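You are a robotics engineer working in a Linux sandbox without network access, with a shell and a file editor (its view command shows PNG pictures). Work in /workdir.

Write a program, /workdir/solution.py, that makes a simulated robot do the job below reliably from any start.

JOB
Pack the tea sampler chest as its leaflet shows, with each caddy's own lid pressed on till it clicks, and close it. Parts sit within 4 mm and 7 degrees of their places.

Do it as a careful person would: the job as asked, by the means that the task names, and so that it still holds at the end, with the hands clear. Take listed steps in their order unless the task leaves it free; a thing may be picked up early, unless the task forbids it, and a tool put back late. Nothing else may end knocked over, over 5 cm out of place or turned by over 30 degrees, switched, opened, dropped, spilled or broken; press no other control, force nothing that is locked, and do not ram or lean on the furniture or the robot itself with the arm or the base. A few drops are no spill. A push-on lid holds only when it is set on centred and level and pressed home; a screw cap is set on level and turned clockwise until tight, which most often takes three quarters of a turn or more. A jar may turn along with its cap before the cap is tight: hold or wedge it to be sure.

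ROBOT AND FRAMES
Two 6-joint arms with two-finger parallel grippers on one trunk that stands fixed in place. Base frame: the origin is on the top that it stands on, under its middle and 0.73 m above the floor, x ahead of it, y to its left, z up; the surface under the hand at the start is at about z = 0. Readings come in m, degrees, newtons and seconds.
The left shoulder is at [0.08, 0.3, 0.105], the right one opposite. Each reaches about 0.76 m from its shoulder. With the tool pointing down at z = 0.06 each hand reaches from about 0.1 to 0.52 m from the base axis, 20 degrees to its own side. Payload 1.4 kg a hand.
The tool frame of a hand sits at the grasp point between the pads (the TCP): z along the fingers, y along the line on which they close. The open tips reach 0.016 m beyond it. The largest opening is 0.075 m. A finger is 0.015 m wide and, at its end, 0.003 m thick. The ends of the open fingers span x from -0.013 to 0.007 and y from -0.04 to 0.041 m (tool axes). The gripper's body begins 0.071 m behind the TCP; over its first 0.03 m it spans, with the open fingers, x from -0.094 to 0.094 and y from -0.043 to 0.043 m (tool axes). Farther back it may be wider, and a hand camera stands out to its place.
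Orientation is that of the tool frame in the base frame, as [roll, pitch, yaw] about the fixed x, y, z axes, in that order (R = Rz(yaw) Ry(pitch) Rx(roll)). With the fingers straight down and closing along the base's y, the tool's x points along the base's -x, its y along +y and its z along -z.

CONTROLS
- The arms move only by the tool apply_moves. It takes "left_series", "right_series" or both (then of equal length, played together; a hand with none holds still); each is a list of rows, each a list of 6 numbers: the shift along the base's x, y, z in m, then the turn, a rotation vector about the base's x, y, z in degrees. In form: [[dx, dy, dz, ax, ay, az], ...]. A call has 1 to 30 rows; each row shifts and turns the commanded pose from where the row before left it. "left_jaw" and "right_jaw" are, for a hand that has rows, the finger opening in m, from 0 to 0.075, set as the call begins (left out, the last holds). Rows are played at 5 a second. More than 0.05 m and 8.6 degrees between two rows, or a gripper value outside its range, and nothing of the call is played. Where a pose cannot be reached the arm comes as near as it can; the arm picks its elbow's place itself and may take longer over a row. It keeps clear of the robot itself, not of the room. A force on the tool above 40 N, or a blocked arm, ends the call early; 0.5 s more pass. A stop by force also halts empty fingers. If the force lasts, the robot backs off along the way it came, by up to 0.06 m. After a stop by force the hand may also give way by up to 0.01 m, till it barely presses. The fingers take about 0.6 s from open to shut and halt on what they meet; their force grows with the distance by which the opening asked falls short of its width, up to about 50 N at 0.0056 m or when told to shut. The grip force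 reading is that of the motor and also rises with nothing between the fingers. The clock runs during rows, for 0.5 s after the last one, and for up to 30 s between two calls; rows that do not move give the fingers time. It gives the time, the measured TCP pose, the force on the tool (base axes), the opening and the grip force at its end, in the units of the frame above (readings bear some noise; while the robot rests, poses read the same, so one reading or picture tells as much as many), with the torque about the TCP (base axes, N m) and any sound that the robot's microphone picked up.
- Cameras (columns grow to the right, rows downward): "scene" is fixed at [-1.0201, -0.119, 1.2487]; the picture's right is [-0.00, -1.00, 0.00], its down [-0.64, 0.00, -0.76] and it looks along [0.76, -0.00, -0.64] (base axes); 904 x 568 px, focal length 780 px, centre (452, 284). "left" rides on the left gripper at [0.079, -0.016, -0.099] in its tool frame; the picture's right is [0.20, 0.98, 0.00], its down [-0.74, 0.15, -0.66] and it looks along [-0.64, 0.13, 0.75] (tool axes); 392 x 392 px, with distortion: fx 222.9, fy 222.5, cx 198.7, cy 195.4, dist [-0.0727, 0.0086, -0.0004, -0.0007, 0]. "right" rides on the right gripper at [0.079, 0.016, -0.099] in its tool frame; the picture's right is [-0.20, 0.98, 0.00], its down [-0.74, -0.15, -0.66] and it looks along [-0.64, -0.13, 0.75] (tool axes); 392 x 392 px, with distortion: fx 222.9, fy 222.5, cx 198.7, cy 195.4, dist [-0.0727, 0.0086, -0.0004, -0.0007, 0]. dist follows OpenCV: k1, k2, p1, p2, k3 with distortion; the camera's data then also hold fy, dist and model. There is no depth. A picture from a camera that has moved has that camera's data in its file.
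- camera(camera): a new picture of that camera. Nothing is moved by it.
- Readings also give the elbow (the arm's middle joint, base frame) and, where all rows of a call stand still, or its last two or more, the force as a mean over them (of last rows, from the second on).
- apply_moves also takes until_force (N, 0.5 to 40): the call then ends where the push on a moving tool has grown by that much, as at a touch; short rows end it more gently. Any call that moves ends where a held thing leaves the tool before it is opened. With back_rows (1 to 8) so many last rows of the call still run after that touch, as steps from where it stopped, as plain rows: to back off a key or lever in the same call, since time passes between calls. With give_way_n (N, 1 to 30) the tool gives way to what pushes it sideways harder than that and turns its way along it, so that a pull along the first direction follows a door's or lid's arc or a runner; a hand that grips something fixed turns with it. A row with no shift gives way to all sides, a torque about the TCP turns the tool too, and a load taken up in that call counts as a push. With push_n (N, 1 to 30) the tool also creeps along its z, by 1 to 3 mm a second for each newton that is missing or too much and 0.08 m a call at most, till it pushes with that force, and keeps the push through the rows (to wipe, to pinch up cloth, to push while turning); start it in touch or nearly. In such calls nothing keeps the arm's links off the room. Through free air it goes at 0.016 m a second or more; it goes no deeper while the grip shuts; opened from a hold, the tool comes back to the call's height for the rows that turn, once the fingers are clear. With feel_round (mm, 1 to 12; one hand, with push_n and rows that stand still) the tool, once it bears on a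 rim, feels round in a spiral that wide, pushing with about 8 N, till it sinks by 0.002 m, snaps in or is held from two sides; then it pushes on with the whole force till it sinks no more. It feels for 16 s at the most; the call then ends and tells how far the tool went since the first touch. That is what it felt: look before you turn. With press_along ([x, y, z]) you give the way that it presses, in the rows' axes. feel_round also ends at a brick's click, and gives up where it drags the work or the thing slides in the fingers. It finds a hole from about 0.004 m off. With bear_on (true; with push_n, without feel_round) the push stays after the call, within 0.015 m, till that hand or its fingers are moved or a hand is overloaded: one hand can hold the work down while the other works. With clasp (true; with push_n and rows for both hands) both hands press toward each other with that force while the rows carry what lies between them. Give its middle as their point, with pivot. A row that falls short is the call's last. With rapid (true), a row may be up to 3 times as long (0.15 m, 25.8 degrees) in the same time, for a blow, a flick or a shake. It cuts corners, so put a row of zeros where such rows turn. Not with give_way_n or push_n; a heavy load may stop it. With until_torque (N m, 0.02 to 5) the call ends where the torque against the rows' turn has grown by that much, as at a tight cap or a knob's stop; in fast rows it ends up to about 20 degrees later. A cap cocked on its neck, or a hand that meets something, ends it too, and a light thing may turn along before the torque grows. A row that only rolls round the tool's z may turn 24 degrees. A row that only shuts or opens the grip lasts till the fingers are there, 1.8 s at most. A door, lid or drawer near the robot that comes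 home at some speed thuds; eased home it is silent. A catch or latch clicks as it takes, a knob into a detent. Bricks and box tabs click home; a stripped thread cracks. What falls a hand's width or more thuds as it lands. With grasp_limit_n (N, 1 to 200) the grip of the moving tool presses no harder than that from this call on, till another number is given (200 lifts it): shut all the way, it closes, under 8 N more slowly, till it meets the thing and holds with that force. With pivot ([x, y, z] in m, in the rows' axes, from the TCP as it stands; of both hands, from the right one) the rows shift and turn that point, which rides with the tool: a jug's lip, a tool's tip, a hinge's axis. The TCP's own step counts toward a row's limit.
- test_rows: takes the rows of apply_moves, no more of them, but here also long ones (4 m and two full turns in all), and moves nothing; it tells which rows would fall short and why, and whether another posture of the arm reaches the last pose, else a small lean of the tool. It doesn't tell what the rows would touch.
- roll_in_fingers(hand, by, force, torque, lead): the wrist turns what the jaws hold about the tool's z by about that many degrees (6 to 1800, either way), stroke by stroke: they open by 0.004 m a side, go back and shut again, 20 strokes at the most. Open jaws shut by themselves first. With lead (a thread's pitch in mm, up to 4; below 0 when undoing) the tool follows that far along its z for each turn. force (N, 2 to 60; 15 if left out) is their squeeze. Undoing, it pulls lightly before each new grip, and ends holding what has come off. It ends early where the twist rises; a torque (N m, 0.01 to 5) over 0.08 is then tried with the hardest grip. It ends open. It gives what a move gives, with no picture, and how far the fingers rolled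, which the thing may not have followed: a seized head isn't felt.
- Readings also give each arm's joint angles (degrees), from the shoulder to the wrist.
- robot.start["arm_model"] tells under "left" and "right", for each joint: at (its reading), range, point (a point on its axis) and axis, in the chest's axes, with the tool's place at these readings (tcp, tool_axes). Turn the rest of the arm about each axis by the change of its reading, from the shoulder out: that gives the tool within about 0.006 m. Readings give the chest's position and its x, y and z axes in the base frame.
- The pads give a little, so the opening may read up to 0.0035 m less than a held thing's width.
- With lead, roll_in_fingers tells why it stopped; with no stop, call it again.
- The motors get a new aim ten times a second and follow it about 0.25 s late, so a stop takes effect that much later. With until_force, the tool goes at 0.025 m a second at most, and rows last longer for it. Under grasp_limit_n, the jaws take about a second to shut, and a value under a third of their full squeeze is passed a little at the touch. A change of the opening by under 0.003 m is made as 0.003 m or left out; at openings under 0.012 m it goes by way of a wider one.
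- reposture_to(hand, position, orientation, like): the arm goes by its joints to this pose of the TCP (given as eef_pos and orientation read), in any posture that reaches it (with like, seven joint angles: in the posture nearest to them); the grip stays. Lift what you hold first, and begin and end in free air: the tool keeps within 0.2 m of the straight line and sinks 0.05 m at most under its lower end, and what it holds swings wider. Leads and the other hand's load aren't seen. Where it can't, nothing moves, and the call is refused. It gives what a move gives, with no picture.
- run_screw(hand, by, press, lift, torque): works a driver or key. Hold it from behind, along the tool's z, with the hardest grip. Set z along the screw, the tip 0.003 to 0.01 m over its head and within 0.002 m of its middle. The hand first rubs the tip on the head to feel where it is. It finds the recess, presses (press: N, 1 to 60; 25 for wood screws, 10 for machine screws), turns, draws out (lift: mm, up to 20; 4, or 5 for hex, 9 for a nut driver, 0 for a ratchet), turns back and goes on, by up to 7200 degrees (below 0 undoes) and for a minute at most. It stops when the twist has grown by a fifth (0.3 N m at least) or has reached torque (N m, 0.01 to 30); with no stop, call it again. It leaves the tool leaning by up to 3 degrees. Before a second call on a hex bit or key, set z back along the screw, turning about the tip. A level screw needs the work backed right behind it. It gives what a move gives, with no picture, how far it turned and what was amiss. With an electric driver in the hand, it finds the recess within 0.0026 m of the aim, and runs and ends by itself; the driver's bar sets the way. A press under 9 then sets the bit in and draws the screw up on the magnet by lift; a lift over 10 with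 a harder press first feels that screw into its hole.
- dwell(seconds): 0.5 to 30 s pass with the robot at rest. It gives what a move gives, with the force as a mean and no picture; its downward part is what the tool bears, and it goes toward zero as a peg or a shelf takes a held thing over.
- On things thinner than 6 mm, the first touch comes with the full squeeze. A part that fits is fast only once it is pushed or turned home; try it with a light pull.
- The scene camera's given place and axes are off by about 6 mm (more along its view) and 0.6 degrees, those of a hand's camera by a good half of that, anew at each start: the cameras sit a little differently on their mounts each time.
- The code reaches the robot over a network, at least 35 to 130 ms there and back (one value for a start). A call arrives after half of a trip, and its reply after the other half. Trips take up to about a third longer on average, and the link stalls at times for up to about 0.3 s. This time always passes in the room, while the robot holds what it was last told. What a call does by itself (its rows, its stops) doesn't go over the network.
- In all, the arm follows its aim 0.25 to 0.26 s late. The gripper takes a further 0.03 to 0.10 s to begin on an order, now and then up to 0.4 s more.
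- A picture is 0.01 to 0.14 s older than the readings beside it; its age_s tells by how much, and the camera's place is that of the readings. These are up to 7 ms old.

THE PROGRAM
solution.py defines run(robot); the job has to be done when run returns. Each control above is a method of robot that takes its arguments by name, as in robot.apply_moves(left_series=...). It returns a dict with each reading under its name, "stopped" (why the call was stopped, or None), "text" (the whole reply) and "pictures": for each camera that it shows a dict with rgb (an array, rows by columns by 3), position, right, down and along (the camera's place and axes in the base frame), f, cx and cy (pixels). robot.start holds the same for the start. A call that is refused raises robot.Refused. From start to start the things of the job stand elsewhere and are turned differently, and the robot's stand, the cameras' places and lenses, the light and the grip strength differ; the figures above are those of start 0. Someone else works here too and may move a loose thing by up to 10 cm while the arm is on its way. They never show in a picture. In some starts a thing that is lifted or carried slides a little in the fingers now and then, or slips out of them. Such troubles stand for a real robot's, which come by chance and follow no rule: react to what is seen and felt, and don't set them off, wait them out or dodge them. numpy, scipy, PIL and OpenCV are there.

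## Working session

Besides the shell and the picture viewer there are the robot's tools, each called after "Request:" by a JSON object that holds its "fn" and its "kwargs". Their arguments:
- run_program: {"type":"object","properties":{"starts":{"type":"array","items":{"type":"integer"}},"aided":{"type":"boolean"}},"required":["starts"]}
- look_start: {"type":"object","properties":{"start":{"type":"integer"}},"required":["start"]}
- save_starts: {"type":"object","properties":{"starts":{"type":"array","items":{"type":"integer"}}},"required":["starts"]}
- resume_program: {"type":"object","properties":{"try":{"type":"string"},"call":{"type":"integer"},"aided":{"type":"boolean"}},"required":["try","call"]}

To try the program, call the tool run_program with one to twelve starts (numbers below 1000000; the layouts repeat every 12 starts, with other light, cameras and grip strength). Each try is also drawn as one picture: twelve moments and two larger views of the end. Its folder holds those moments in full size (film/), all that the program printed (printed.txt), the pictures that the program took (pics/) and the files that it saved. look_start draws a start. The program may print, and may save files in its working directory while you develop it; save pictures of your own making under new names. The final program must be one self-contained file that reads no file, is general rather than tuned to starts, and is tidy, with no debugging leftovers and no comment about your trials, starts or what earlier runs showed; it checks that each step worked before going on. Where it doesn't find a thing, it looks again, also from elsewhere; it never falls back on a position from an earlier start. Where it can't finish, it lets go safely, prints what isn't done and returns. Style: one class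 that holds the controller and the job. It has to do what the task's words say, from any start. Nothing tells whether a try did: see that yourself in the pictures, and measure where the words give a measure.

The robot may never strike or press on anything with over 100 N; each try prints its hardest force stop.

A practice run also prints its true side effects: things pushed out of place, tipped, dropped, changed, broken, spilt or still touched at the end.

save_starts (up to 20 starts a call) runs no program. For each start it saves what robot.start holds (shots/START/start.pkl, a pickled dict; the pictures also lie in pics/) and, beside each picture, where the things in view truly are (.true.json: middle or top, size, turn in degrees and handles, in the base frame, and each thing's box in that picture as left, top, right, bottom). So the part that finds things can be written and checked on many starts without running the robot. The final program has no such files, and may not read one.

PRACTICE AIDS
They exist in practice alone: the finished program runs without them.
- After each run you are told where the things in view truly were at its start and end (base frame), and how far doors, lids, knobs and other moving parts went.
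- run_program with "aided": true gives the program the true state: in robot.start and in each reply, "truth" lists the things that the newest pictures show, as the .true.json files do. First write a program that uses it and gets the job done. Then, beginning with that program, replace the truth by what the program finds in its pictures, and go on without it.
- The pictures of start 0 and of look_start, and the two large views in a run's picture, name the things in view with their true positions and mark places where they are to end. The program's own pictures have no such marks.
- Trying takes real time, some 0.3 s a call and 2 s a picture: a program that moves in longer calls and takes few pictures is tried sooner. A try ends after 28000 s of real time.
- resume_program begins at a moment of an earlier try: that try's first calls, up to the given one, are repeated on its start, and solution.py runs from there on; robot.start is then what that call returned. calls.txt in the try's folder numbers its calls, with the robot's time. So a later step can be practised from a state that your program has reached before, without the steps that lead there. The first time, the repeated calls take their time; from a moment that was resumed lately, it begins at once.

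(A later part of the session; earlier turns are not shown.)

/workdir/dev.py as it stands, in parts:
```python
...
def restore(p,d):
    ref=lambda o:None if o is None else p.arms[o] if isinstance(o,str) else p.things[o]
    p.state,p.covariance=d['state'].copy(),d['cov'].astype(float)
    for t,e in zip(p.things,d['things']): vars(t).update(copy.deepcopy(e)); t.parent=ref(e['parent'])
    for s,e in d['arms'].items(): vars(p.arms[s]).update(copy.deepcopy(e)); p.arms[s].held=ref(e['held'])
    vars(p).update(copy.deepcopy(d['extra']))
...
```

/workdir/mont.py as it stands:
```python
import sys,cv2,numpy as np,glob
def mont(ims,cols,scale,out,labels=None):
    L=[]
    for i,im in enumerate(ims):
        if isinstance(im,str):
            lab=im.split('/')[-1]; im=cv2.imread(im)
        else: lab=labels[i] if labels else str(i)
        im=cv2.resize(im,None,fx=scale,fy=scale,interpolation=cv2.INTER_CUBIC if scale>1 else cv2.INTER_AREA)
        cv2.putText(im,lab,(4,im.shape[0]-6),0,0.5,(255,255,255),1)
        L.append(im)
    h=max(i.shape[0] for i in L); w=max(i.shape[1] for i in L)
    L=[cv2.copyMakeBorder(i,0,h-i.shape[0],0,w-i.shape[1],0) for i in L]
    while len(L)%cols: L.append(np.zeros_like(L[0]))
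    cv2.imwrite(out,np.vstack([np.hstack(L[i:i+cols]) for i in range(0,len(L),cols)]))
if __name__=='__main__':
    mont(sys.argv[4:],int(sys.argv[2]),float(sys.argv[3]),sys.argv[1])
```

Request:
{"fn": "run_program", "kwargs": {"starts": [12,13,14,15,16,17,18,19,20,21,22,23], "aided": true}}

```text
start 12: the program ran to its end; ended at 45 s after 33 calls; force stops 0; side effects: none; picture: runs/008_start12/film.png
truly, at the start (base frame, m): sampler chest middle [0.371, -0.062, 0.02], turned -41.0 degrees; long divider middle [0.165, -0.124, 0.022], turned -34.0 degrees; short divider middle [0.129, -0.179, 0.022], turned -34.0 degrees; short divider middle [0.147, -0.152, 0.022], turned -34.0 degrees; small red caddy middle [0.266, 0.162, 0.028], turned -49.0 degrees; small yellow caddy middle [0.19, -0.031, 0.028], turned -11.0 degrees; small green caddy middle [0.294, 0.274, 0.028], turned -24.0 degrees; small blue caddy middle [0.111, 0.056, 0.028], turned -30.0 degrees; small purple caddy middle [0.352, 0.111, 0.028], turned -18.0 degrees; small black caddy middle [0.198, 0.104, 0.028], turned -68.0 degrees; glazed chest lid middle [0.554, -0.183, 0.033], turned -46.0 degrees; red caddy lid middle [0.345, -0.343, 0.007], turned -75.0 degrees; yellow caddy lid middle [0.483, -0.359, 0.007], turned -24.0 degrees; green caddy lid middle [0.387, -0.244, 0.007], turned -30.0 degrees; blue caddy lid middle [0.495, -0.269, 0.007], turned -34.0 degrees; purple caddy lid middle [0.42, -0.307, 0.007], turned -62.0 degrees
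truly, at the end (base frame, m): sampler chest middle [0.371, -0.062, 0.02], turned -41.0 degrees; long divider middle [0.165, -0.124, 0.022], turned -34.0 degrees; short divider middle [0.129, -0.179, 0.022], turned -34.0 degrees; short divider middle [0.147, -0.152, 0.022], turned -34.0 degrees; small red caddy middle [0.266, 0.162, 0.028], turned -49.0 degrees; small yellow caddy middle [0.19, -0.031, 0.028], turned -11.0 degrees; small blue caddy middle [0.111, 0.056, 0.028], turned -30.0 degrees; small purple caddy middle [0.352, 0.111, 0.028], turned -18.0 degrees; small black caddy middle [0.198, 0.104, 0.028], turned -68.0 degrees; glazed chest lid middle [0.554, -0.183, 0.033], turned -46.0 degrees; red caddy lid middle [0.345, -0.343, 0.007], turned -75.0 degrees; yellow caddy lid middle [0.483, -0.359, 0.007], turned -24.0 degrees; green caddy lid middle [0.387, -0.244, 0.007], turned -30.0 degrees; blue caddy lid middle [0.495, -0.269, 0.007], turned -34.0 degrees; purple caddy lid middle [0.42, -0.307, 0.007], turned -62.0 degrees; black caddy lid middle [0.33, -0.186, 0.007], turned -30.0 degrees
== end call 33 t 45 real 59

start 13: the program ran to its end; ended at 45 s after 33 calls; force stops 0; side effects: none; picture: runs/008_start13/film.png
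truly, at the start (base frame, m): sampler chest middle [0.338, -0.225, 0.02], turned -34.0 degrees; long divider middle [0.135, -0.098, 0.022], turned -20.0 degrees; short divider middle [0.113, -0.16, 0.022], turned -20.0 degrees; short divider middle [0.124, -0.129, 0.022], turned -20.0 degrees; small red caddy middle [0.283, 0.019, 0.028], turned -53.0 degrees; small yellow caddy middle [0.266, -0.093, 0.028], turned -12.0 degrees; small green caddy middle [0.262, 0.113, 0.028], turned -23.0 degrees; small blue caddy middle [0.163, 0.075, 0.028], turned -67.0 degrees; small purple caddy middle [0.403, -0.096, 0.028], turned -25.0 degrees; small black caddy middle [0.207, -0.018, 0.028], turned -30.0 degrees; glazed chest lid middle [0.577, -0.327, 0.033], turned -47.0 degrees; red caddy lid middle [0.386, -0.559, 0.007], turned -17.0 degrees; yellow caddy lid middle [0.483, -0.501, 0.007], turned -23.0 degrees; green caddy lid middle [0.308, -0.437, 0.007], turned -20.0 degrees; blue caddy lid middle [0.472, -0.397, 0.007], turned -53.0 degrees; purple caddy lid middle [0.402, -0.464, 0.007], turned -52.0 degrees
truly, at the end (base frame, m): sampler chest middle [0.338, -0.225, 0.02], turned -34.0 degrees; long divider middle [0.135, -0.098, 0.022], turned -20.0 degrees; short divider middle [0.113, -0.16, 0.022], turned -20.0 degrees; short divider middle [0.124, -0.129, 0.022], turned -20.0 degrees; small red caddy middle [0.283, 0.019, 0.028], turned -53.0 degrees; small yellow caddy middle [0.266, -0.093, 0.028], turned -12.0 degrees; small green caddy middle [0.262, 0.113, 0.028], turned -23.0 degrees; small blue caddy middle [0.163, 0.075, 0.028], turned -67.0 degrees; small purple caddy middle [0.403, -0.096, 0.028], turned -25.0 degrees; small black caddy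 middle [0.207, -0.018, 0.028], turned -30.0 degrees; glazed chest lid middle [0.577, -0.327, 0.033], turned -47.0 degrees; red caddy lid middle [0.386, -0.559, 0.007], turned -17.0 degrees; yellow caddy lid middle [0.483, -0.501, 0.007], turned -23.0 degrees; green caddy lid middle [0.308, -0.437, 0.007], turned -20.0 degrees; blue caddy lid middle [0.472, -0.397, 0.007], turned -53.0 degrees; purple caddy lid middle [0.402, -0.464, 0.007], turned -52.0 degrees
  #3 stopped in row 5 (left hand): the arm was blocked; the commanded pose is now the measured one {'stopped in row 5 (left hand)': 'the arm was blocked; the commanded pose is now the measured one'}
== end call 33 t 45 real 61

start 14: the program ran to its end; ended at 46 s after 33 calls; force stops 0; side effects: none; picture: runs/008_start14/film.png
truly, at the start (base frame, m): sampler chest middle [0.345, -0.195, 0.02], turned -52.0 degrees; long divider middle [0.145, -0.108, 0.022], turned -41.0 degrees; short divider middle [0.102, -0.158, 0.022], turned -41.0 degrees; short divider middle [0.124, -0.133, 0.022], turned -41.0 degrees; small red caddy middle [0.249, 0.012, 0.028], turned -47.0 degrees; small yellow caddy middle [0.242, -0.088, 0.028], turned -44.0 degrees; small green caddy middle [0.102, 0.07, 0.028], turned -69.0 degrees; small blue caddy middle [0.196, 0.062, 0.028], turned -54.0 degrees; small purple caddy middle [0.349, -0.026, 0.028], turned -67.0 degrees; small black caddy middle [0.175, -0.02, 0.028], turned -50.0 degrees; glazed chest lid middle [0.621, -0.347, 0.033], turned -57.0 degrees; red caddy lid middle [0.429, -0.553, 0.007], turned -20.0 degrees; yellow caddy lid middle [0.531, -0.471, 0.007], turned -46.0 degrees; green caddy lid middle [0.257, -0.411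, 0.007], turned -22.0 degrees; blue caddy lid middle [0.491, -0.405, 0.007], turned -17.0 degrees; purple caddy lid middle [0.355, -0.45, 0.007], turned -28.0 degrees
truly, at the end (base frame, m): sampler chest middle [0.417, -0.16, 0.02], turned -48.0 degrees; long divider middle [0.145, -0.108, 0.022], turned -41.0 degrees; short divider middle [0.102, -0.158, 0.022], turned -41.0 degrees; short divider middle [0.124, -0.133, 0.022], turned -41.0 degrees; small red caddy middle [0.249, 0.012, 0.028], turned -47.0 degrees; small yellow caddy middle [0.242, -0.088, 0.028], turned -44.0 degrees; small green caddy middle [0.102, 0.07, 0.028], turned -69.0 degrees; small blue caddy middle [0.196, 0.062, 0.028], turned -54.0 degrees; small purple caddy middle [0.349, -0.026, 0.028], turned -67.0 degrees; small black caddy middle [0.175, -0.02, 0.028], turned -50.0 degrees; glazed chest lid middle [0.621, -0.347, 0.033], turned -57.0 degrees; red caddy lid middle [0.429, -0.553, 0.007], turned -20.0 degrees; yellow caddy lid middle [0.531, -0.471, 0.007], turned -46.0 degrees; green caddy lid middle [0.257, -0.411, 0.007], turned -22.0 degrees; blue caddy lid middle [0.491, -0.405, 0.007], turned -17.0 degrees; purple caddy lid middle [0.355, -0.45, 0.007], turned -28.0 degrees
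== end call 33 t 45 real 62

start 15: the program ran to its end; ended at 43 s after 33 calls; force stops 0; side effects: none; picture: runs/008_start15/film.png
truly, at the start (base frame, m): sampler chest middle [0.312, -0.278, 0.02], turned -34.0 degrees; long divider middle [0.153, -0.137, 0.022], turned -51.0 degrees; short divider middle [0.102, -0.179, 0.022], turned -51.0 degrees; short divider middle [0.127, -0.158, 0.022], turned -51.0 degrees; small red caddy middle [0.251, 0.024, 0.028], turned -50.0 degrees; small yellow caddy middle [0.283, -0.102, 0.028], turned -56.0 degrees; small green caddy middle [0.187, 0.094, 0.028], turned -25.0 degrees; small blue caddy middle [0.132, -0.012, 0.028], turned -26.0 degrees; small purple caddy middle [0.329, -0.041, 0.028], turned -64.0 degrees; small black caddy middle [0.209, -0.062, 0.028], turned -47.0 degrees; glazed chest lid middle [0.61, -0.311, 0.033], turned -38.0 degrees; red caddy lid middle [0.353, -0.554, 0.007], turned -38.0 degrees; yellow caddy lid middle [0.55, -0.501, 0.007], turned -69.0 degrees; green caddy lid middle [0.253, -0.416, 0.007], turned -64.0 degrees; blue caddy lid middle [0.489, -0.416, 0.007], turned -46.0 degrees; purple caddy lid middle [0.448, -0.463, 0.007], turned -69.0 degrees
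truly, at the end (base frame, m): sampler chest middle [0.312, -0.278, 0.02], turned -34.0 degrees; long divider middle [0.153, -0.137, 0.022], turned -51.0 degrees; short divider middle [0.102, -0.179, 0.022], turned -51.0 degrees; short divider middle [0.127, -0.158, 0.022], turned -51.0 degrees; small red caddy middle [0.251, 0.024, 0.028], turned -50.0 degrees; small yellow caddy middle [0.283, -0.102, 0.028], turned -56.0 degrees; small green caddy middle [0.187, 0.094, 0.028], turned -25.0 degrees; small blue caddy middle [0.132, -0.012, 0.028], turned -26.0 degrees; small purple caddy middle [0.329, -0.041, 0.028], turned -64.0 degrees; small black caddy middle [0.209, -0.062, 0.028], turned -47.0 degrees; glazed chest lid middle [0.61, -0.311, 0.033], turned -38.0 degrees; red caddy lid middle [0.353, -0.554, 0.007], turned -38.0 degrees; yellow caddy lid middle [0.55, -0.501, 0.007], turned -69.0 degrees; green caddy lid middle [0.253, -0.416, 0.007], turned -64.0 degrees; blue caddy lid middle [0.489, -0.416, 0.007], turned -46.0 degrees; purple caddy lid middle [0.448, -0.463, 0.007], turned -69.0 degrees
  #3 stopped in row 5 (left hand): the arm was blocked; the commanded pose is now the measured one {'stopped in row 5 (left hand)': 'the arm was blocked; the commanded pose is now the measured one'}
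== end call 33 t 42 real 60

start 16: the program ran to its end; ended at 42 s after 33 calls; force stops 0; side effects: none; picture: runs/008_start16/film.png
truly, at the start (base frame, m): sampler chest middle [0.36, -0.16, 0.02], turned -57.0 degrees; long divider middle [0.185, -0.161, 0.022], turned -43.0 degrees; short divider middle [0.14, -0.209, 0.022], turned -43.0 degrees; short divider middle [0.162, -0.185, 0.022], turned -43.0 degrees; small red caddy middle [0.297, 0.146, 0.028], turned -41.0 degrees; small yellow caddy middle [0.223, -0.093, 0.028], turned -45.0 degrees; small green caddy middle [0.194, 0.147, 0.028], turned -50.0 degrees; small blue caddy middle [0.114, 0.112, 0.028], turned -52.0 degrees; small purple caddy middle [0.389, -0.019, 0.028], turned -48.0 degrees; small black caddy middle [0.197, 0.058, 0.028], turned -42.0 degrees; glazed chest lid middle [0.592, -0.275, 0.033], turned -51.0 degrees; red caddy lid middle [0.459, -0.449, 0.007], turned -18.0 degrees; yellow caddy lid middle [0.528, -0.404, 0.007], turned -57.0 degrees; green caddy lid middle [0.286, -0.353, 0.007], turned -33.0 degrees; blue caddy lid middle [0.397, -0.327, 0.007], turned -38.0 degrees; purple caddy lid middle [0.351, -0.447, 0.007], turned -36.0 degrees
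truly, at the end (base frame, m): sampler chest middle [0.36, -0.16, 0.02], turned -57.0 degrees; long divider middle [0.185, -0.161, 0.022], turned -43.0 degrees; short divider middle [0.14, -0.209, 0.022], turned -43.0 degrees; short divider middle [0.162, -0.185, 0.022], turned -43.0 degrees; small red caddy middle [0.297, 0.146, 0.028], turned -41.0 degrees; small yellow caddy middle [0.223, -0.093, 0.028], turned -45.0 degrees; small green caddy middle [0.194, 0.147, 0.028], turned -50.0 degrees; small blue caddy middle [0.114, 0.112, 0.028], turned -52.0 degrees; small purple caddy middle [0.389, -0.019, 0.028], turned -48.0 degrees; small black caddy middle [0.197, 0.058, 0.028], turned -42.0 degrees; glazed chest lid middle [0.592, -0.275, 0.033], turned -51.0 degrees; red caddy lid middle [0.459, -0.449, 0.007], turned -18.0 degrees; yellow caddy lid middle [0.528, -0.404, 0.007], turned -57.0 degrees; green caddy lid middle [0.286, -0.353, 0.007], turned -33.0 degrees; blue caddy lid middle [0.397, -0.327, 0.007], turned -38.0 degrees; purple caddy lid middle [0.351, -0.447, 0.007], turned -36.0 degrees
== end call 33 t 42 real 62

start 17: the program ran to its end; ended at 43 s after 33 calls; force stops 0; side effects: none; picture: runs/008_start17/film.png
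truly, at the start (base frame, m): sampler chest middle [0.337, -0.238, 0.02], turned -54.0 degrees; long divider middle [0.177, -0.116, 0.022], turned -62.0 degrees; short divider middle [0.119, -0.148, 0.022], turned -62.0 degrees; short divider middle [0.148, -0.132, 0.022], turned -62.0 degrees; small red caddy middle [0.281, 0.021, 0.028], turned -49.0 degrees; small yellow caddy middle [0.259, -0.084, 0.028], turned -42.0 degrees; small green caddy middle [0.248, 0.142, 0.028], turned -60.0 degrees; small blue caddy middle [0.164, 0.076, 0.028], turned -27.0 degrees; small purple caddy middle [0.359, -0.104, 0.028], turned -47.0 degrees; small black caddy middle [0.222, -0.028, 0.028], turned -36.0 degrees; glazed chest lid middle [0.573, -0.334, 0.033], turned -52.0 degrees; yellow caddy lid middle [0.538, -0.476, 0.007], turned -51.0 degrees; green caddy lid middle [0.344, -0.425, 0.007], turned -62.0 degrees; blue caddy lid middle [0.479, -0.404, 0.007], turned -53.0 degrees; purple caddy lid middle [0.44, -0.45, 0.007], turned -52.0 degrees; black caddy lid middle [0.429, -0.355, 0.007], turned -57.0 degrees
truly, at the end (base frame, m): sampler chest middle [0.337, -0.238, 0.02], turned -54.0 degrees; long divider middle [0.177, -0.116, 0.022], turned -62.0 degrees; short divider middle [0.119, -0.148, 0.022], turned -62.0 degrees; short divider middle [0.148, -0.132, 0.022], turned -62.0 degrees; small red caddy middle [0.281, 0.021, 0.028], turned -49.0 degrees; small yellow caddy middle [0.259, -0.084, 0.028], turned -42.0 degrees; small green caddy middle [0.248, 0.142, 0.028], turned -60.0 degrees; small blue caddy middle [0.164, 0.076, 0.028], turned -27.0 degrees; small purple caddy middle [0.359, -0.104, 0.028], turned -47.0 degrees; small black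 caddy middle [0.222, -0.028, 0.028], turned -36.0 degrees; glazed chest lid middle [0.573, -0.334, 0.033], turned -52.0 degrees; red caddy lid middle [0.404, -0.515, 0.007], turned -78.0 degrees; yellow caddy lid middle [0.538, -0.476, 0.007], turned -51.0 degrees; green caddy lid middle [0.344, -0.425, 0.007], turned -62.0 degrees; blue caddy lid middle [0.479, -0.404, 0.007], turned -53.0 degrees; purple caddy lid middle [0.44, -0.45, 0.007], turned -52.0 degrees
  #3 stopped in row 5 (left hand): the arm was blocked; the commanded pose is now the measured one {'stopped in row 5 (left hand)': 'the arm was blocked; the commanded pose is now the measured one'}
== end call 33 t 43 real 59

start 18: the program ran to its end; ended at 44 s after 33 calls; force stops 0; side effects: none; picture: runs/008_start18/film.png
truly, at the start (base frame, m): sampler chest middle [0.376, -0.215, 0.02], turned -59.0 degrees; long divider middle [0.171, -0.104, 0.022], turned -37.0 degrees; short divider middle [0.131, -0.156, 0.022], turned -37.0 degrees; short divider middle [0.151, -0.13, 0.022], turned -37.0 degrees; small red caddy middle [0.309, 0.057, 0.028], turned -38.0 degrees; small yellow caddy middle [0.295, -0.054, 0.028], turned -37.0 degrees; small green caddy middle [0.236, 0.158, 0.028], turned -44.0 degrees; small blue caddy middle [0.133, 0.036, 0.028], turned -12.0 degrees; small purple caddy middle [0.428, -0.055, 0.028], turned -46.0 degrees; small black caddy middle [0.204, -0.003, 0.028], turned -70.0 degrees; glazed chest lid middle [0.623, -0.298, 0.033], turned -50.0 degrees; red caddy lid middle [0.439, -0.485, 0.007], turned -9.0 degrees; yellow caddy lid middle [0.53, -0.503, 0.007], turned -33.0 degrees; green caddy lid middle [0.28, -0.373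, 0.007], turned -59.0 degrees; blue caddy lid middle [0.413, -0.383, 0.007], turned -55.0 degrees; purple caddy lid middle [0.549, -0.396, 0.007], turned -19.0 degrees
truly, at the end (base frame, m): sampler chest middle [0.376, -0.215, 0.02], turned -59.0 degrees; long divider middle [0.171, -0.104, 0.022], turned -37.0 degrees; short divider middle [0.131, -0.156, 0.022], turned -37.0 degrees; short divider middle [0.151, -0.13, 0.022], turned -37.0 degrees; small red caddy middle [0.309, 0.057, 0.028], turned -38.0 degrees; small yellow caddy middle [0.295, -0.054, 0.028], turned -37.0 degrees; small green caddy middle [0.236, 0.158, 0.028], turned -44.0 degrees; small blue caddy middle [0.133, 0.036, 0.028], turned -12.0 degrees; small purple caddy middle [0.428, -0.055, 0.028], turned -46.0 degrees; small black caddy middle [0.204, -0.003, 0.028], turned -70.0 degrees; glazed chest lid middle [0.623, -0.298, 0.033], turned -50.0 degrees; red caddy lid middle [0.439, -0.485, 0.007], turned -9.0 degrees; yellow caddy lid middle [0.53, -0.503, 0.007], turned -33.0 degrees; green caddy lid middle [0.28, -0.373, 0.007], turned -59.0 degrees; blue caddy lid middle [0.413, -0.383, 0.007], turned -55.0 degrees; purple caddy lid middle [0.549, -0.396, 0.007], turned -19.0 degrees
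== end call 33 t 44 real 63

start 19: the program ran to its end; ended at 46 s after 33 calls; force stops 0; side effects: none; picture: runs/008_start19/film.png
truly, at the start (base frame, m): sampler chest middle [0.326, -0.148, 0.02], turned -45.0 degrees; long divider middle [0.176, -0.158, 0.022], turned -54.0 degrees; short divider middle [0.123, -0.197, 0.022], turned -54.0 degrees; short divider middle [0.15, -0.178, 0.022], turned -54.0 degrees; small red caddy middle [0.284, 0.106, 0.028], turned -58.0 degrees; small yellow caddy middle [0.268, -0.008, 0.028], turned -48.0 degrees; small green caddy middle [0.211, 0.16, 0.028], turned -33.0 degrees; small blue caddy middle [0.096, 0.089, 0.028], turned -28.0 degrees; small purple caddy middle [0.369, -0.016, 0.028], turned -57.0 degrees; small black caddy middle [0.17, -0.006, 0.028], turned -62.0 degrees; glazed chest lid middle [0.567, -0.247, 0.033], turned -36.0 degrees; red caddy lid middle [0.45, -0.486, 0.007], turned -14.0 degrees; yellow caddy lid middle [0.533, -0.422, 0.007], turned -61.0 degrees; green caddy lid middle [0.259, -0.341, 0.007], turned -22.0 degrees; blue caddy lid middle [0.5, -0.351, 0.007], turned -68.0 degrees; purple caddy lid middle [0.359, -0.329, 0.007], turned -59.0 degrees
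truly, at the end (base frame, m): sampler chest middle [0.326, -0.148, 0.02], turned -45.0 degrees; long divider middle [0.176, -0.158, 0.022], turned -54.0 degrees; short divider middle [0.123, -0.197, 0.022], turned -54.0 degrees; short divider middle [0.15, -0.178, 0.022], turned -54.0 degrees; small red caddy middle [0.284, 0.106, 0.028], turned -58.0 degrees; small yellow caddy middle [0.268, -0.008, 0.028], turned -48.0 degrees; small green caddy middle [0.211, 0.16, 0.028], turned -33.0 degrees; small blue caddy middle [0.096, 0.089, 0.028], turned -28.0 degrees; small purple caddy middle [0.369, -0.016, 0.028], turned -57.0 degrees; small black caddy middle [0.17, -0.006, 0.028], turned -62.0 degrees; glazed chest lid middle [0.567, -0.247, 0.033], turned -36.0 degrees; red caddy lid middle [0.45, -0.486, 0.007], turned -14.0 degrees; yellow caddy lid middle [0.533, -0.422, 0.007], turned -61.0 degrees; green caddy lid middle [0.259, -0.341, 0.007], turned -22.0 degrees; blue caddy lid middle [0.5, -0.351, 0.007], turned -68.0 degrees; purple caddy lid middle [0.359, -0.329, 0.007], turned -59.0 degrees
== end call 33 t 46 real 62

start 20: the program ran to its end; ended at 45 s after 33 calls; force stops 0; side effects: none; picture: runs/008_start20/film.png
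truly, at the start (base frame, m): sampler chest middle [0.372, -0.207, 0.02], turned -72.0 degrees; long divider middle [0.135, -0.078, 0.022], turned -44.0 degrees; short divider middle [0.089, -0.125, 0.022], turned -44.0 degrees; short divider middle [0.112, -0.102, 0.022], turned -44.0 degrees; small red caddy middle [0.249, 0.021, 0.028], turned -52.0 degrees; small yellow caddy middle [0.25, -0.085, 0.028], turned -65.0 degrees; small green caddy middle [0.287, 0.113, 0.028], turned -46.0 degrees; small blue caddy middle [0.192, 0.094, 0.028], turned -40.0 degrees; small purple caddy middle [0.321, -0.05, 0.028], turned -28.0 degrees; small black caddy middle [0.164, -0.029, 0.028], turned -48.0 degrees; glazed chest lid middle [0.575, -0.342, 0.033], turned -46.0 degrees; red caddy lid middle [0.353, -0.484, 0.007], turned -37.0 degrees; yellow caddy lid middle [0.549, -0.48, 0.007], turned -44.0 degrees; green caddy lid middle [0.293, -0.403, 0.007], turned -51.0 degrees; blue caddy lid middle [0.495, -0.403, 0.007], turned -37.0 degrees; purple caddy lid middle [0.462, -0.471, 0.007], turned -61.0 degrees
truly, at the end (base frame, m): sampler chest middle [0.372, -0.207, 0.02], turned -72.0 degrees; long divider middle [0.135, -0.078, 0.022], turned -44.0 degrees; short divider middle [0.089, -0.125, 0.022], turned -44.0 degrees; short divider middle [0.112, -0.102, 0.022], turned -44.0 degrees; small red caddy middle [0.249, 0.021, 0.028], turned -52.0 degrees; small yellow caddy middle [0.25, -0.085, 0.028], turned -65.0 degrees; small green caddy middle [0.287, 0.113, 0.028], turned -46.0 degrees; small blue caddy middle [0.192, 0.094, 0.028], turned -40.0 degrees; small purple caddy middle [0.321, -0.05, 0.028], turned -28.0 degrees; small black caddy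 middle [0.164, -0.029, 0.028], turned -48.0 degrees; glazed chest lid middle [0.575, -0.342, 0.033], turned -46.0 degrees; red caddy lid middle [0.353, -0.484, 0.007], turned -37.0 degrees; yellow caddy lid middle [0.549, -0.48, 0.007], turned -44.0 degrees; green caddy lid middle [0.293, -0.403, 0.007], turned -51.0 degrees; blue caddy lid middle [0.495, -0.403, 0.007], turned -37.0 degrees; purple caddy lid middle [0.462, -0.471, 0.007], turned -61.0 degrees
  #3 stopped in row 5 (left hand): the arm was blocked; the commanded pose is now the measured one {'stopped in row 5 (left hand)': 'the arm was blocked; the commanded pose is now the measured one'}
== end call 33 t 45 real 64

start 21: the program ran to its end; ended at 41 s after 33 calls; force stops 0; side effects: none; picture: runs/008_start21/film.png
truly, at the start (base frame, m): sampler chest middle [0.37, -0.219, 0.02], turned -58.0 degrees; long divider middle [0.166, -0.12, 0.022], turned -52.0 degrees; short divider middle [0.114, -0.161, 0.022], turned -52.0 degrees; short divider middle [0.14, -0.14, 0.022], turned -52.0 degrees; small red caddy middle [0.3, 0.069, 0.028], turned -63.0 degrees; small yellow caddy middle [0.446, -0.063, 0.028], turned -69.0 degrees; small green caddy middle [0.257, 0.142, 0.028], turned -18.0 degrees; small blue caddy middle [0.106, 0.035, 0.028], turned -63.0 degrees; small purple caddy middle [0.26, -0.073, 0.028], turned -44.0 degrees; small black caddy middle [0.357, -0.019, 0.028], turned -75.0 degrees; glazed chest lid middle [0.625, -0.29, 0.033], turned -42.0 degrees; red caddy lid middle [0.4, -0.459, 0.007], turned -44.0 degrees; yellow caddy lid middle [0.53, -0.448, 0.007], turned -57.0 degrees; green caddy lid middle [0.303, -0.379, 0.007], turned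 -52.0 degrees; blue caddy lid middle [0.553, -0.371, 0.007], turned -39.0 degrees; purple caddy lid middle [0.441, -0.411, 0.007], turned -25.0 degrees
truly, at the end (base frame, m): sampler chest middle [0.37, -0.219, 0.02], turned -58.0 degrees; long divider middle [0.166, -0.12, 0.022], turned -52.0 degrees; short divider middle [0.114, -0.161, 0.022], turned -52.0 degrees; short divider middle [0.14, -0.14, 0.022], turned -52.0 degrees; small red caddy middle [0.3, 0.069, 0.028], turned -63.0 degrees; small yellow caddy middle [0.446, -0.063, 0.028], turned -69.0 degrees; small green caddy middle [0.257, 0.142, 0.028], turned -18.0 degrees; small blue caddy middle [0.106, 0.035, 0.028], turned -63.0 degrees; small purple caddy middle [0.26, -0.073, 0.028], turned -44.0 degrees; small black caddy middle [0.357, -0.019, 0.028], turned -75.0 degrees; glazed chest lid middle [0.625, -0.29, 0.033], turned -42.0 degrees; red caddy lid middle [0.4, -0.459, 0.007], turned -44.0 degrees; yellow caddy lid middle [0.53, -0.448, 0.007], turned -57.0 degrees; green caddy lid middle [0.303, -0.379, 0.007], turned -52.0 degrees; blue caddy lid middle [0.553, -0.371, 0.007], turned -39.0 degrees; purple caddy lid middle [0.441, -0.411, 0.007], turned -25.0 degrees
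== end call 33 t 41 real 60

start 22: the program ran to its end; ended at 41 s after 33 calls; force stops 0; side effects: none; picture: runs/008_start22/film.png
truly, at the start (base frame, m): sampler chest middle [0.334, -0.206, 0.02], turned -37.0 degrees; long divider middle [0.115, -0.113, 0.022], turned -33.0 degrees; short divider middle [0.079, -0.168, 0.022], turned -33.0 degrees; short divider middle [0.097, -0.14, 0.022], turned -33.0 degrees; small red caddy middle [0.258, 0.002, 0.028], turned -45.0 degrees; small yellow caddy middle [0.244, -0.098, 0.028], turned -66.0 degrees; small green caddy middle [0.206, 0.069, 0.028], turned -54.0 degrees; small blue caddy middle [0.162, 0.012, 0.028], turned -48.0 degrees; small purple caddy middle [0.305, -0.04, 0.028], turned -51.0 degrees; small black caddy middle [0.205, -0.035, 0.028], turned -45.0 degrees; glazed chest lid middle [0.574, -0.344, 0.033], turned -46.0 degrees; red caddy lid middle [0.358, -0.537, 0.007], turned -62.0 degrees; yellow caddy lid middle [0.515, -0.488, 0.007], turned -6.0 degrees; green caddy lid middle [0.305, -0.345, 0.007], turned -73.0 degrees; blue caddy lid middle [0.362, -0.42, 0.007], turned -32.0 degrees; purple caddy lid middle [0.393, -0.479, 0.007], turned -31.0 degrees
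truly, at the end (base frame, m): sampler chest middle [0.334, -0.206, 0.02], turned -37.0 degrees; long divider middle [0.115, -0.113, 0.022], turned -33.0 degrees; short divider middle [0.079, -0.168, 0.022], turned -33.0 degrees; short divider middle [0.097, -0.14, 0.022], turned -33.0 degrees; small red caddy middle [0.258, 0.002, 0.028], turned -45.0 degrees; small yellow caddy middle [0.244, -0.098, 0.028], turned -66.0 degrees; small green caddy middle [0.206, 0.069, 0.028], turned -54.0 degrees; small blue caddy middle [0.162, 0.012, 0.028], turned -48.0 degrees; small purple caddy middle [0.305, -0.04, 0.028], turned -51.0 degrees; small black caddy middle [0.205, -0.035, 0.028], turned -45.0 degrees; glazed chest lid middle [0.574, -0.344, 0.033], turned -46.0 degrees; red caddy lid middle [0.358, -0.537, 0.007], turned -62.0 degrees; yellow caddy lid middle [0.515, -0.488, 0.007], turned -6.0 degrees; green caddy lid middle [0.305, -0.345, 0.007], turned -73.0 degrees; blue caddy lid middle [0.362, -0.42, 0.007], turned -32.0 degrees; purple caddy lid middle [0.393, -0.479, 0.007], turned -31.0 degrees
  #3 stopped in row 5 (left hand): the arm was blocked; the commanded pose is now the measured one {'stopped in row 5 (left hand)': 'the arm was blocked; the commanded pose is now the measured one'}
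== end call 33 t 41 real 57

start 23: the program ran to its end; ended at 43 s after 33 calls; force stops 0; side effects: none; picture: runs/008_start23/film.png
truly, at the start (base frame, m): sampler chest middle [0.36, -0.123, 0.02], turned -35.0 degrees; long divider middle [0.11, -0.107, 0.022], turned -33.0 degrees; short divider middle [0.074, -0.162, 0.022], turned -33.0 degrees; short divider middle [0.092, -0.134, 0.022], turned -33.0 degrees; small red caddy middle [0.294, 0.142, 0.028], turned -40.0 degrees; small yellow caddy middle [0.242, -0.045, 0.028], turned -62.0 degrees; small green caddy middle [0.206, 0.165, 0.028], turned -37.0 degrees; small blue caddy middle [0.254, 0.084, 0.028], turned -19.0 degrees; small purple caddy middle [0.296, 0.023, 0.028], turned -39.0 degrees; small black caddy middle [0.184, 0.02, 0.028], turned -73.0 degrees; glazed chest lid middle [0.556, -0.233, 0.033], turned -46.0 degrees; red caddy lid middle [0.386, -0.476, 0.007], turned -10.0 degrees; yellow caddy lid middle [0.524, -0.401, 0.007], turned -42.0 degrees; green caddy lid middle [0.365, -0.292, 0.007], turned -20.0 degrees; blue caddy lid middle [0.49, -0.317, 0.007], turned -30.0 degrees; purple caddy lid middle [0.404, -0.379, 0.007], turned -71.0 degrees
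truly, at the end (base frame, m): sampler chest middle [0.36, -0.123, 0.02], turned -35.0 degrees; long divider middle [0.11, -0.107, 0.022], turned -33.0 degrees; short divider middle [0.074, -0.162, 0.022], turned -33.0 degrees; short divider middle [0.092, -0.134, 0.022], turned -33.0 degrees; small red caddy middle [0.294, 0.142, 0.028], turned -40.0 degrees; small yellow caddy middle [0.242, -0.045, 0.028], turned -62.0 degrees; small green caddy middle [0.206, 0.165, 0.028], turned -37.0 degrees; small blue caddy middle [0.254, 0.084, 0.028], turned -19.0 degrees; small purple caddy middle [0.296, 0.023, 0.028], turned -39.0 degrees; small black caddy middle [0.184, 0.02, 0.028], turned -73.0 degrees; glazed chest lid middle [0.556, -0.233, 0.033], turned -46.0 degrees; red caddy lid middle [0.386, -0.476, 0.007], turned -10.0 degrees; yellow caddy lid middle [0.524, -0.401, 0.007], turned -42.0 degrees; green caddy lid middle [0.365, -0.292, 0.007], turned -20.0 degrees; blue caddy lid middle [0.49, -0.317, 0.007], turned -30.0 degrees; purple caddy lid middle [0.404, -0.379, 0.007], turned -71.0 degrees
== end call 33 t 43 real 62
```

```bash
cd /workdir && python3 - <<'EOF'
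import pickle,numpy as np
for s in (13,15,12):
    L=pickle.load(open(f'runs/008_start{s}/log.pkl','rb')); st=pickle.load(open(f'shots/{s%12}/start.pkl','rb'))
    print(s,st['left_eef_pos'],st['left_joint angles'])
    for n,name,k,r in L[1:3]: print(n,len(k['left_series']),r['left_eef_pos'],r['left_joint angles'],r['left_ft_force'],r['left_elbow'],r['stopped'])
    print(np.round(L[2][2]['left_series'],3)) if s==13 else 0
print(L[2][3].keys())
EOF
python3 mont.py v/a.png 2 0.8 runs/008_start13/film/0[01]*.png 2>/dev/null; ls runs/008_start13/film
```

```text
13 [0.299, 0.2426, 0.1175] [11.2, 3.9, 0.0, 102.4, 74.0, 89.6, 11.2]
2 7 [0.2003, 0.3003, 0.1236] [0.1, -18.9, 0.0, 120.7, 78.7, 90.1, -0.1] [0.8, -0.9, 1.1] [-0.0061, 0.3, 0.3552] None
3 5 [0.1857, 0.3322, 0.1213] [-13.6, -21.3, 0.0, 122.7, 79.2, 90.6, 0.2] [0.1, -0.6, 1.3] [-0.0143, 0.2821, 0.3511] stopped in row 5 (left hand): the arm was blocked; the commanded pose is now the measured one
[[ 1.000e-03  7.000e-03 -1.000e-03  7.000e-02 -6.080e-01  3.475e+00]
 [-3.000e-03  1.000e-02 -1.000e-03  5.000e-03  4.000e-03  4.571e+00]
 [-5.000e-03  1.100e-02 -1.000e-03  6.000e-03  5.000e-03  5.171e+00]
 [-5.000e-03  9.000e-03 -1.000e-03  5.000e-03  5.000e-03  4.571e+00]
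 [-3.000e-03  6.000e-03 -1.000e-03  3.000e-03  3.000e-03  3.002e+00]]
15 [0.2999, 0.2428, 0.1806] [10.0, -21.4, 0.0, 111.2, 61.4, 87.7, 10.5]
2 6 [0.1997, 0.2998, 0.1228] [0.1, -18.6, 0.0, 120.7, 78.9, 90.1, 0.3] [-0.1, -0.9, 0.1] [-0.0041, 0.3, 0.3551] None
3 5 [0.1838, 0.3357, 0.1216] [-15.4, -21.7, 0.0, 122.9, 79.2, 90.5, -0.3] [-1.1, 0.3, 0.8] [-0.0151, 0.279, 0.3501] stopped in row 5 (left hand): the arm was blocked; the commanded pose is now the measured one
12 [0.3042, 0.2966, 0.1323] [0.5, 4.3, 0.0, 98.7, 78.0, 89.6, 0.5]
2 5 [0.2002, 0.3007, 0.1234] [-0.4, -18.7, 0.0, 120.7, 78.8, 89.8, -0.2] [1.4, -1.1, 0.5] [-0.0051, 0.3001, 0.3549] None
3 5 [0.1836, 0.3442, 0.1184] [-19.6, -21.7, 0.0, 123.5, 78.0, 90.3, 0.9] [0.7, -0.3, 0.1] [-0.0132, 0.274, 0.3498] None
dict_keys(['stopped', 'text', 't', 'left_eef_pos', 'left_orientation', 'left_ft_force', 'left_torque', 'left_finger_gap', 'left_finger_force', 'left_joint angles', 'left_elbow', 'right_eef_pos', 'right_orientation', 'right_ft_force', 'right_torque', 'right_finger_gap', 'right_finger_force', 'right_joint angles', 'right_elbow', "left joints allow a turn about the tool's z of", 'chest position', 'chest axes'])
00_0s.png
01_8s.png
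02_8s.png
03_14s.png
04_21s.png
05_26s.png
06_26s.png
07_33s.png
08_38s.png
09_45s.png
10_45s.png
11_45s.png
```

View /workdir/v/a.png

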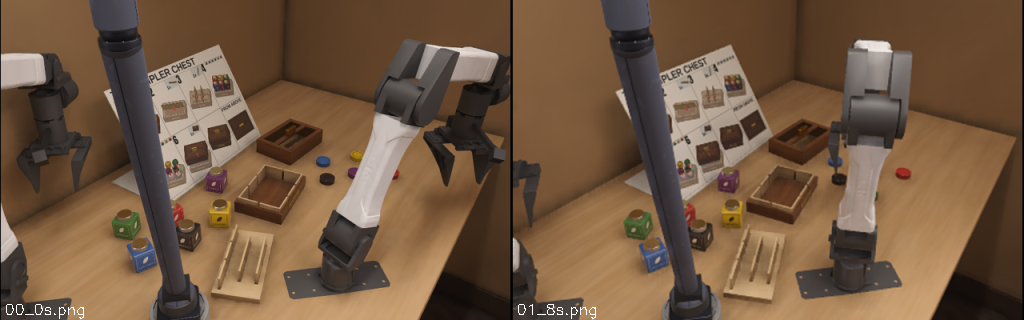

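```bash
cd /workdir
python3 - <<'EOF'
import pickle,numpy as np
from mont import mont
V=pickle.load(open('runs/008_start12/views.pkl','rb')); W=pickle.load(open('runs/008_start20/views.pkl','rb'))
mont([v['pic']['rgb'][:300,:,::-1].copy() for v in V[2:10]+V[10:12]+V[13:16]+W[2:9]],5,.8,'v/a.png')
EOF
```

```text
(no output)
```

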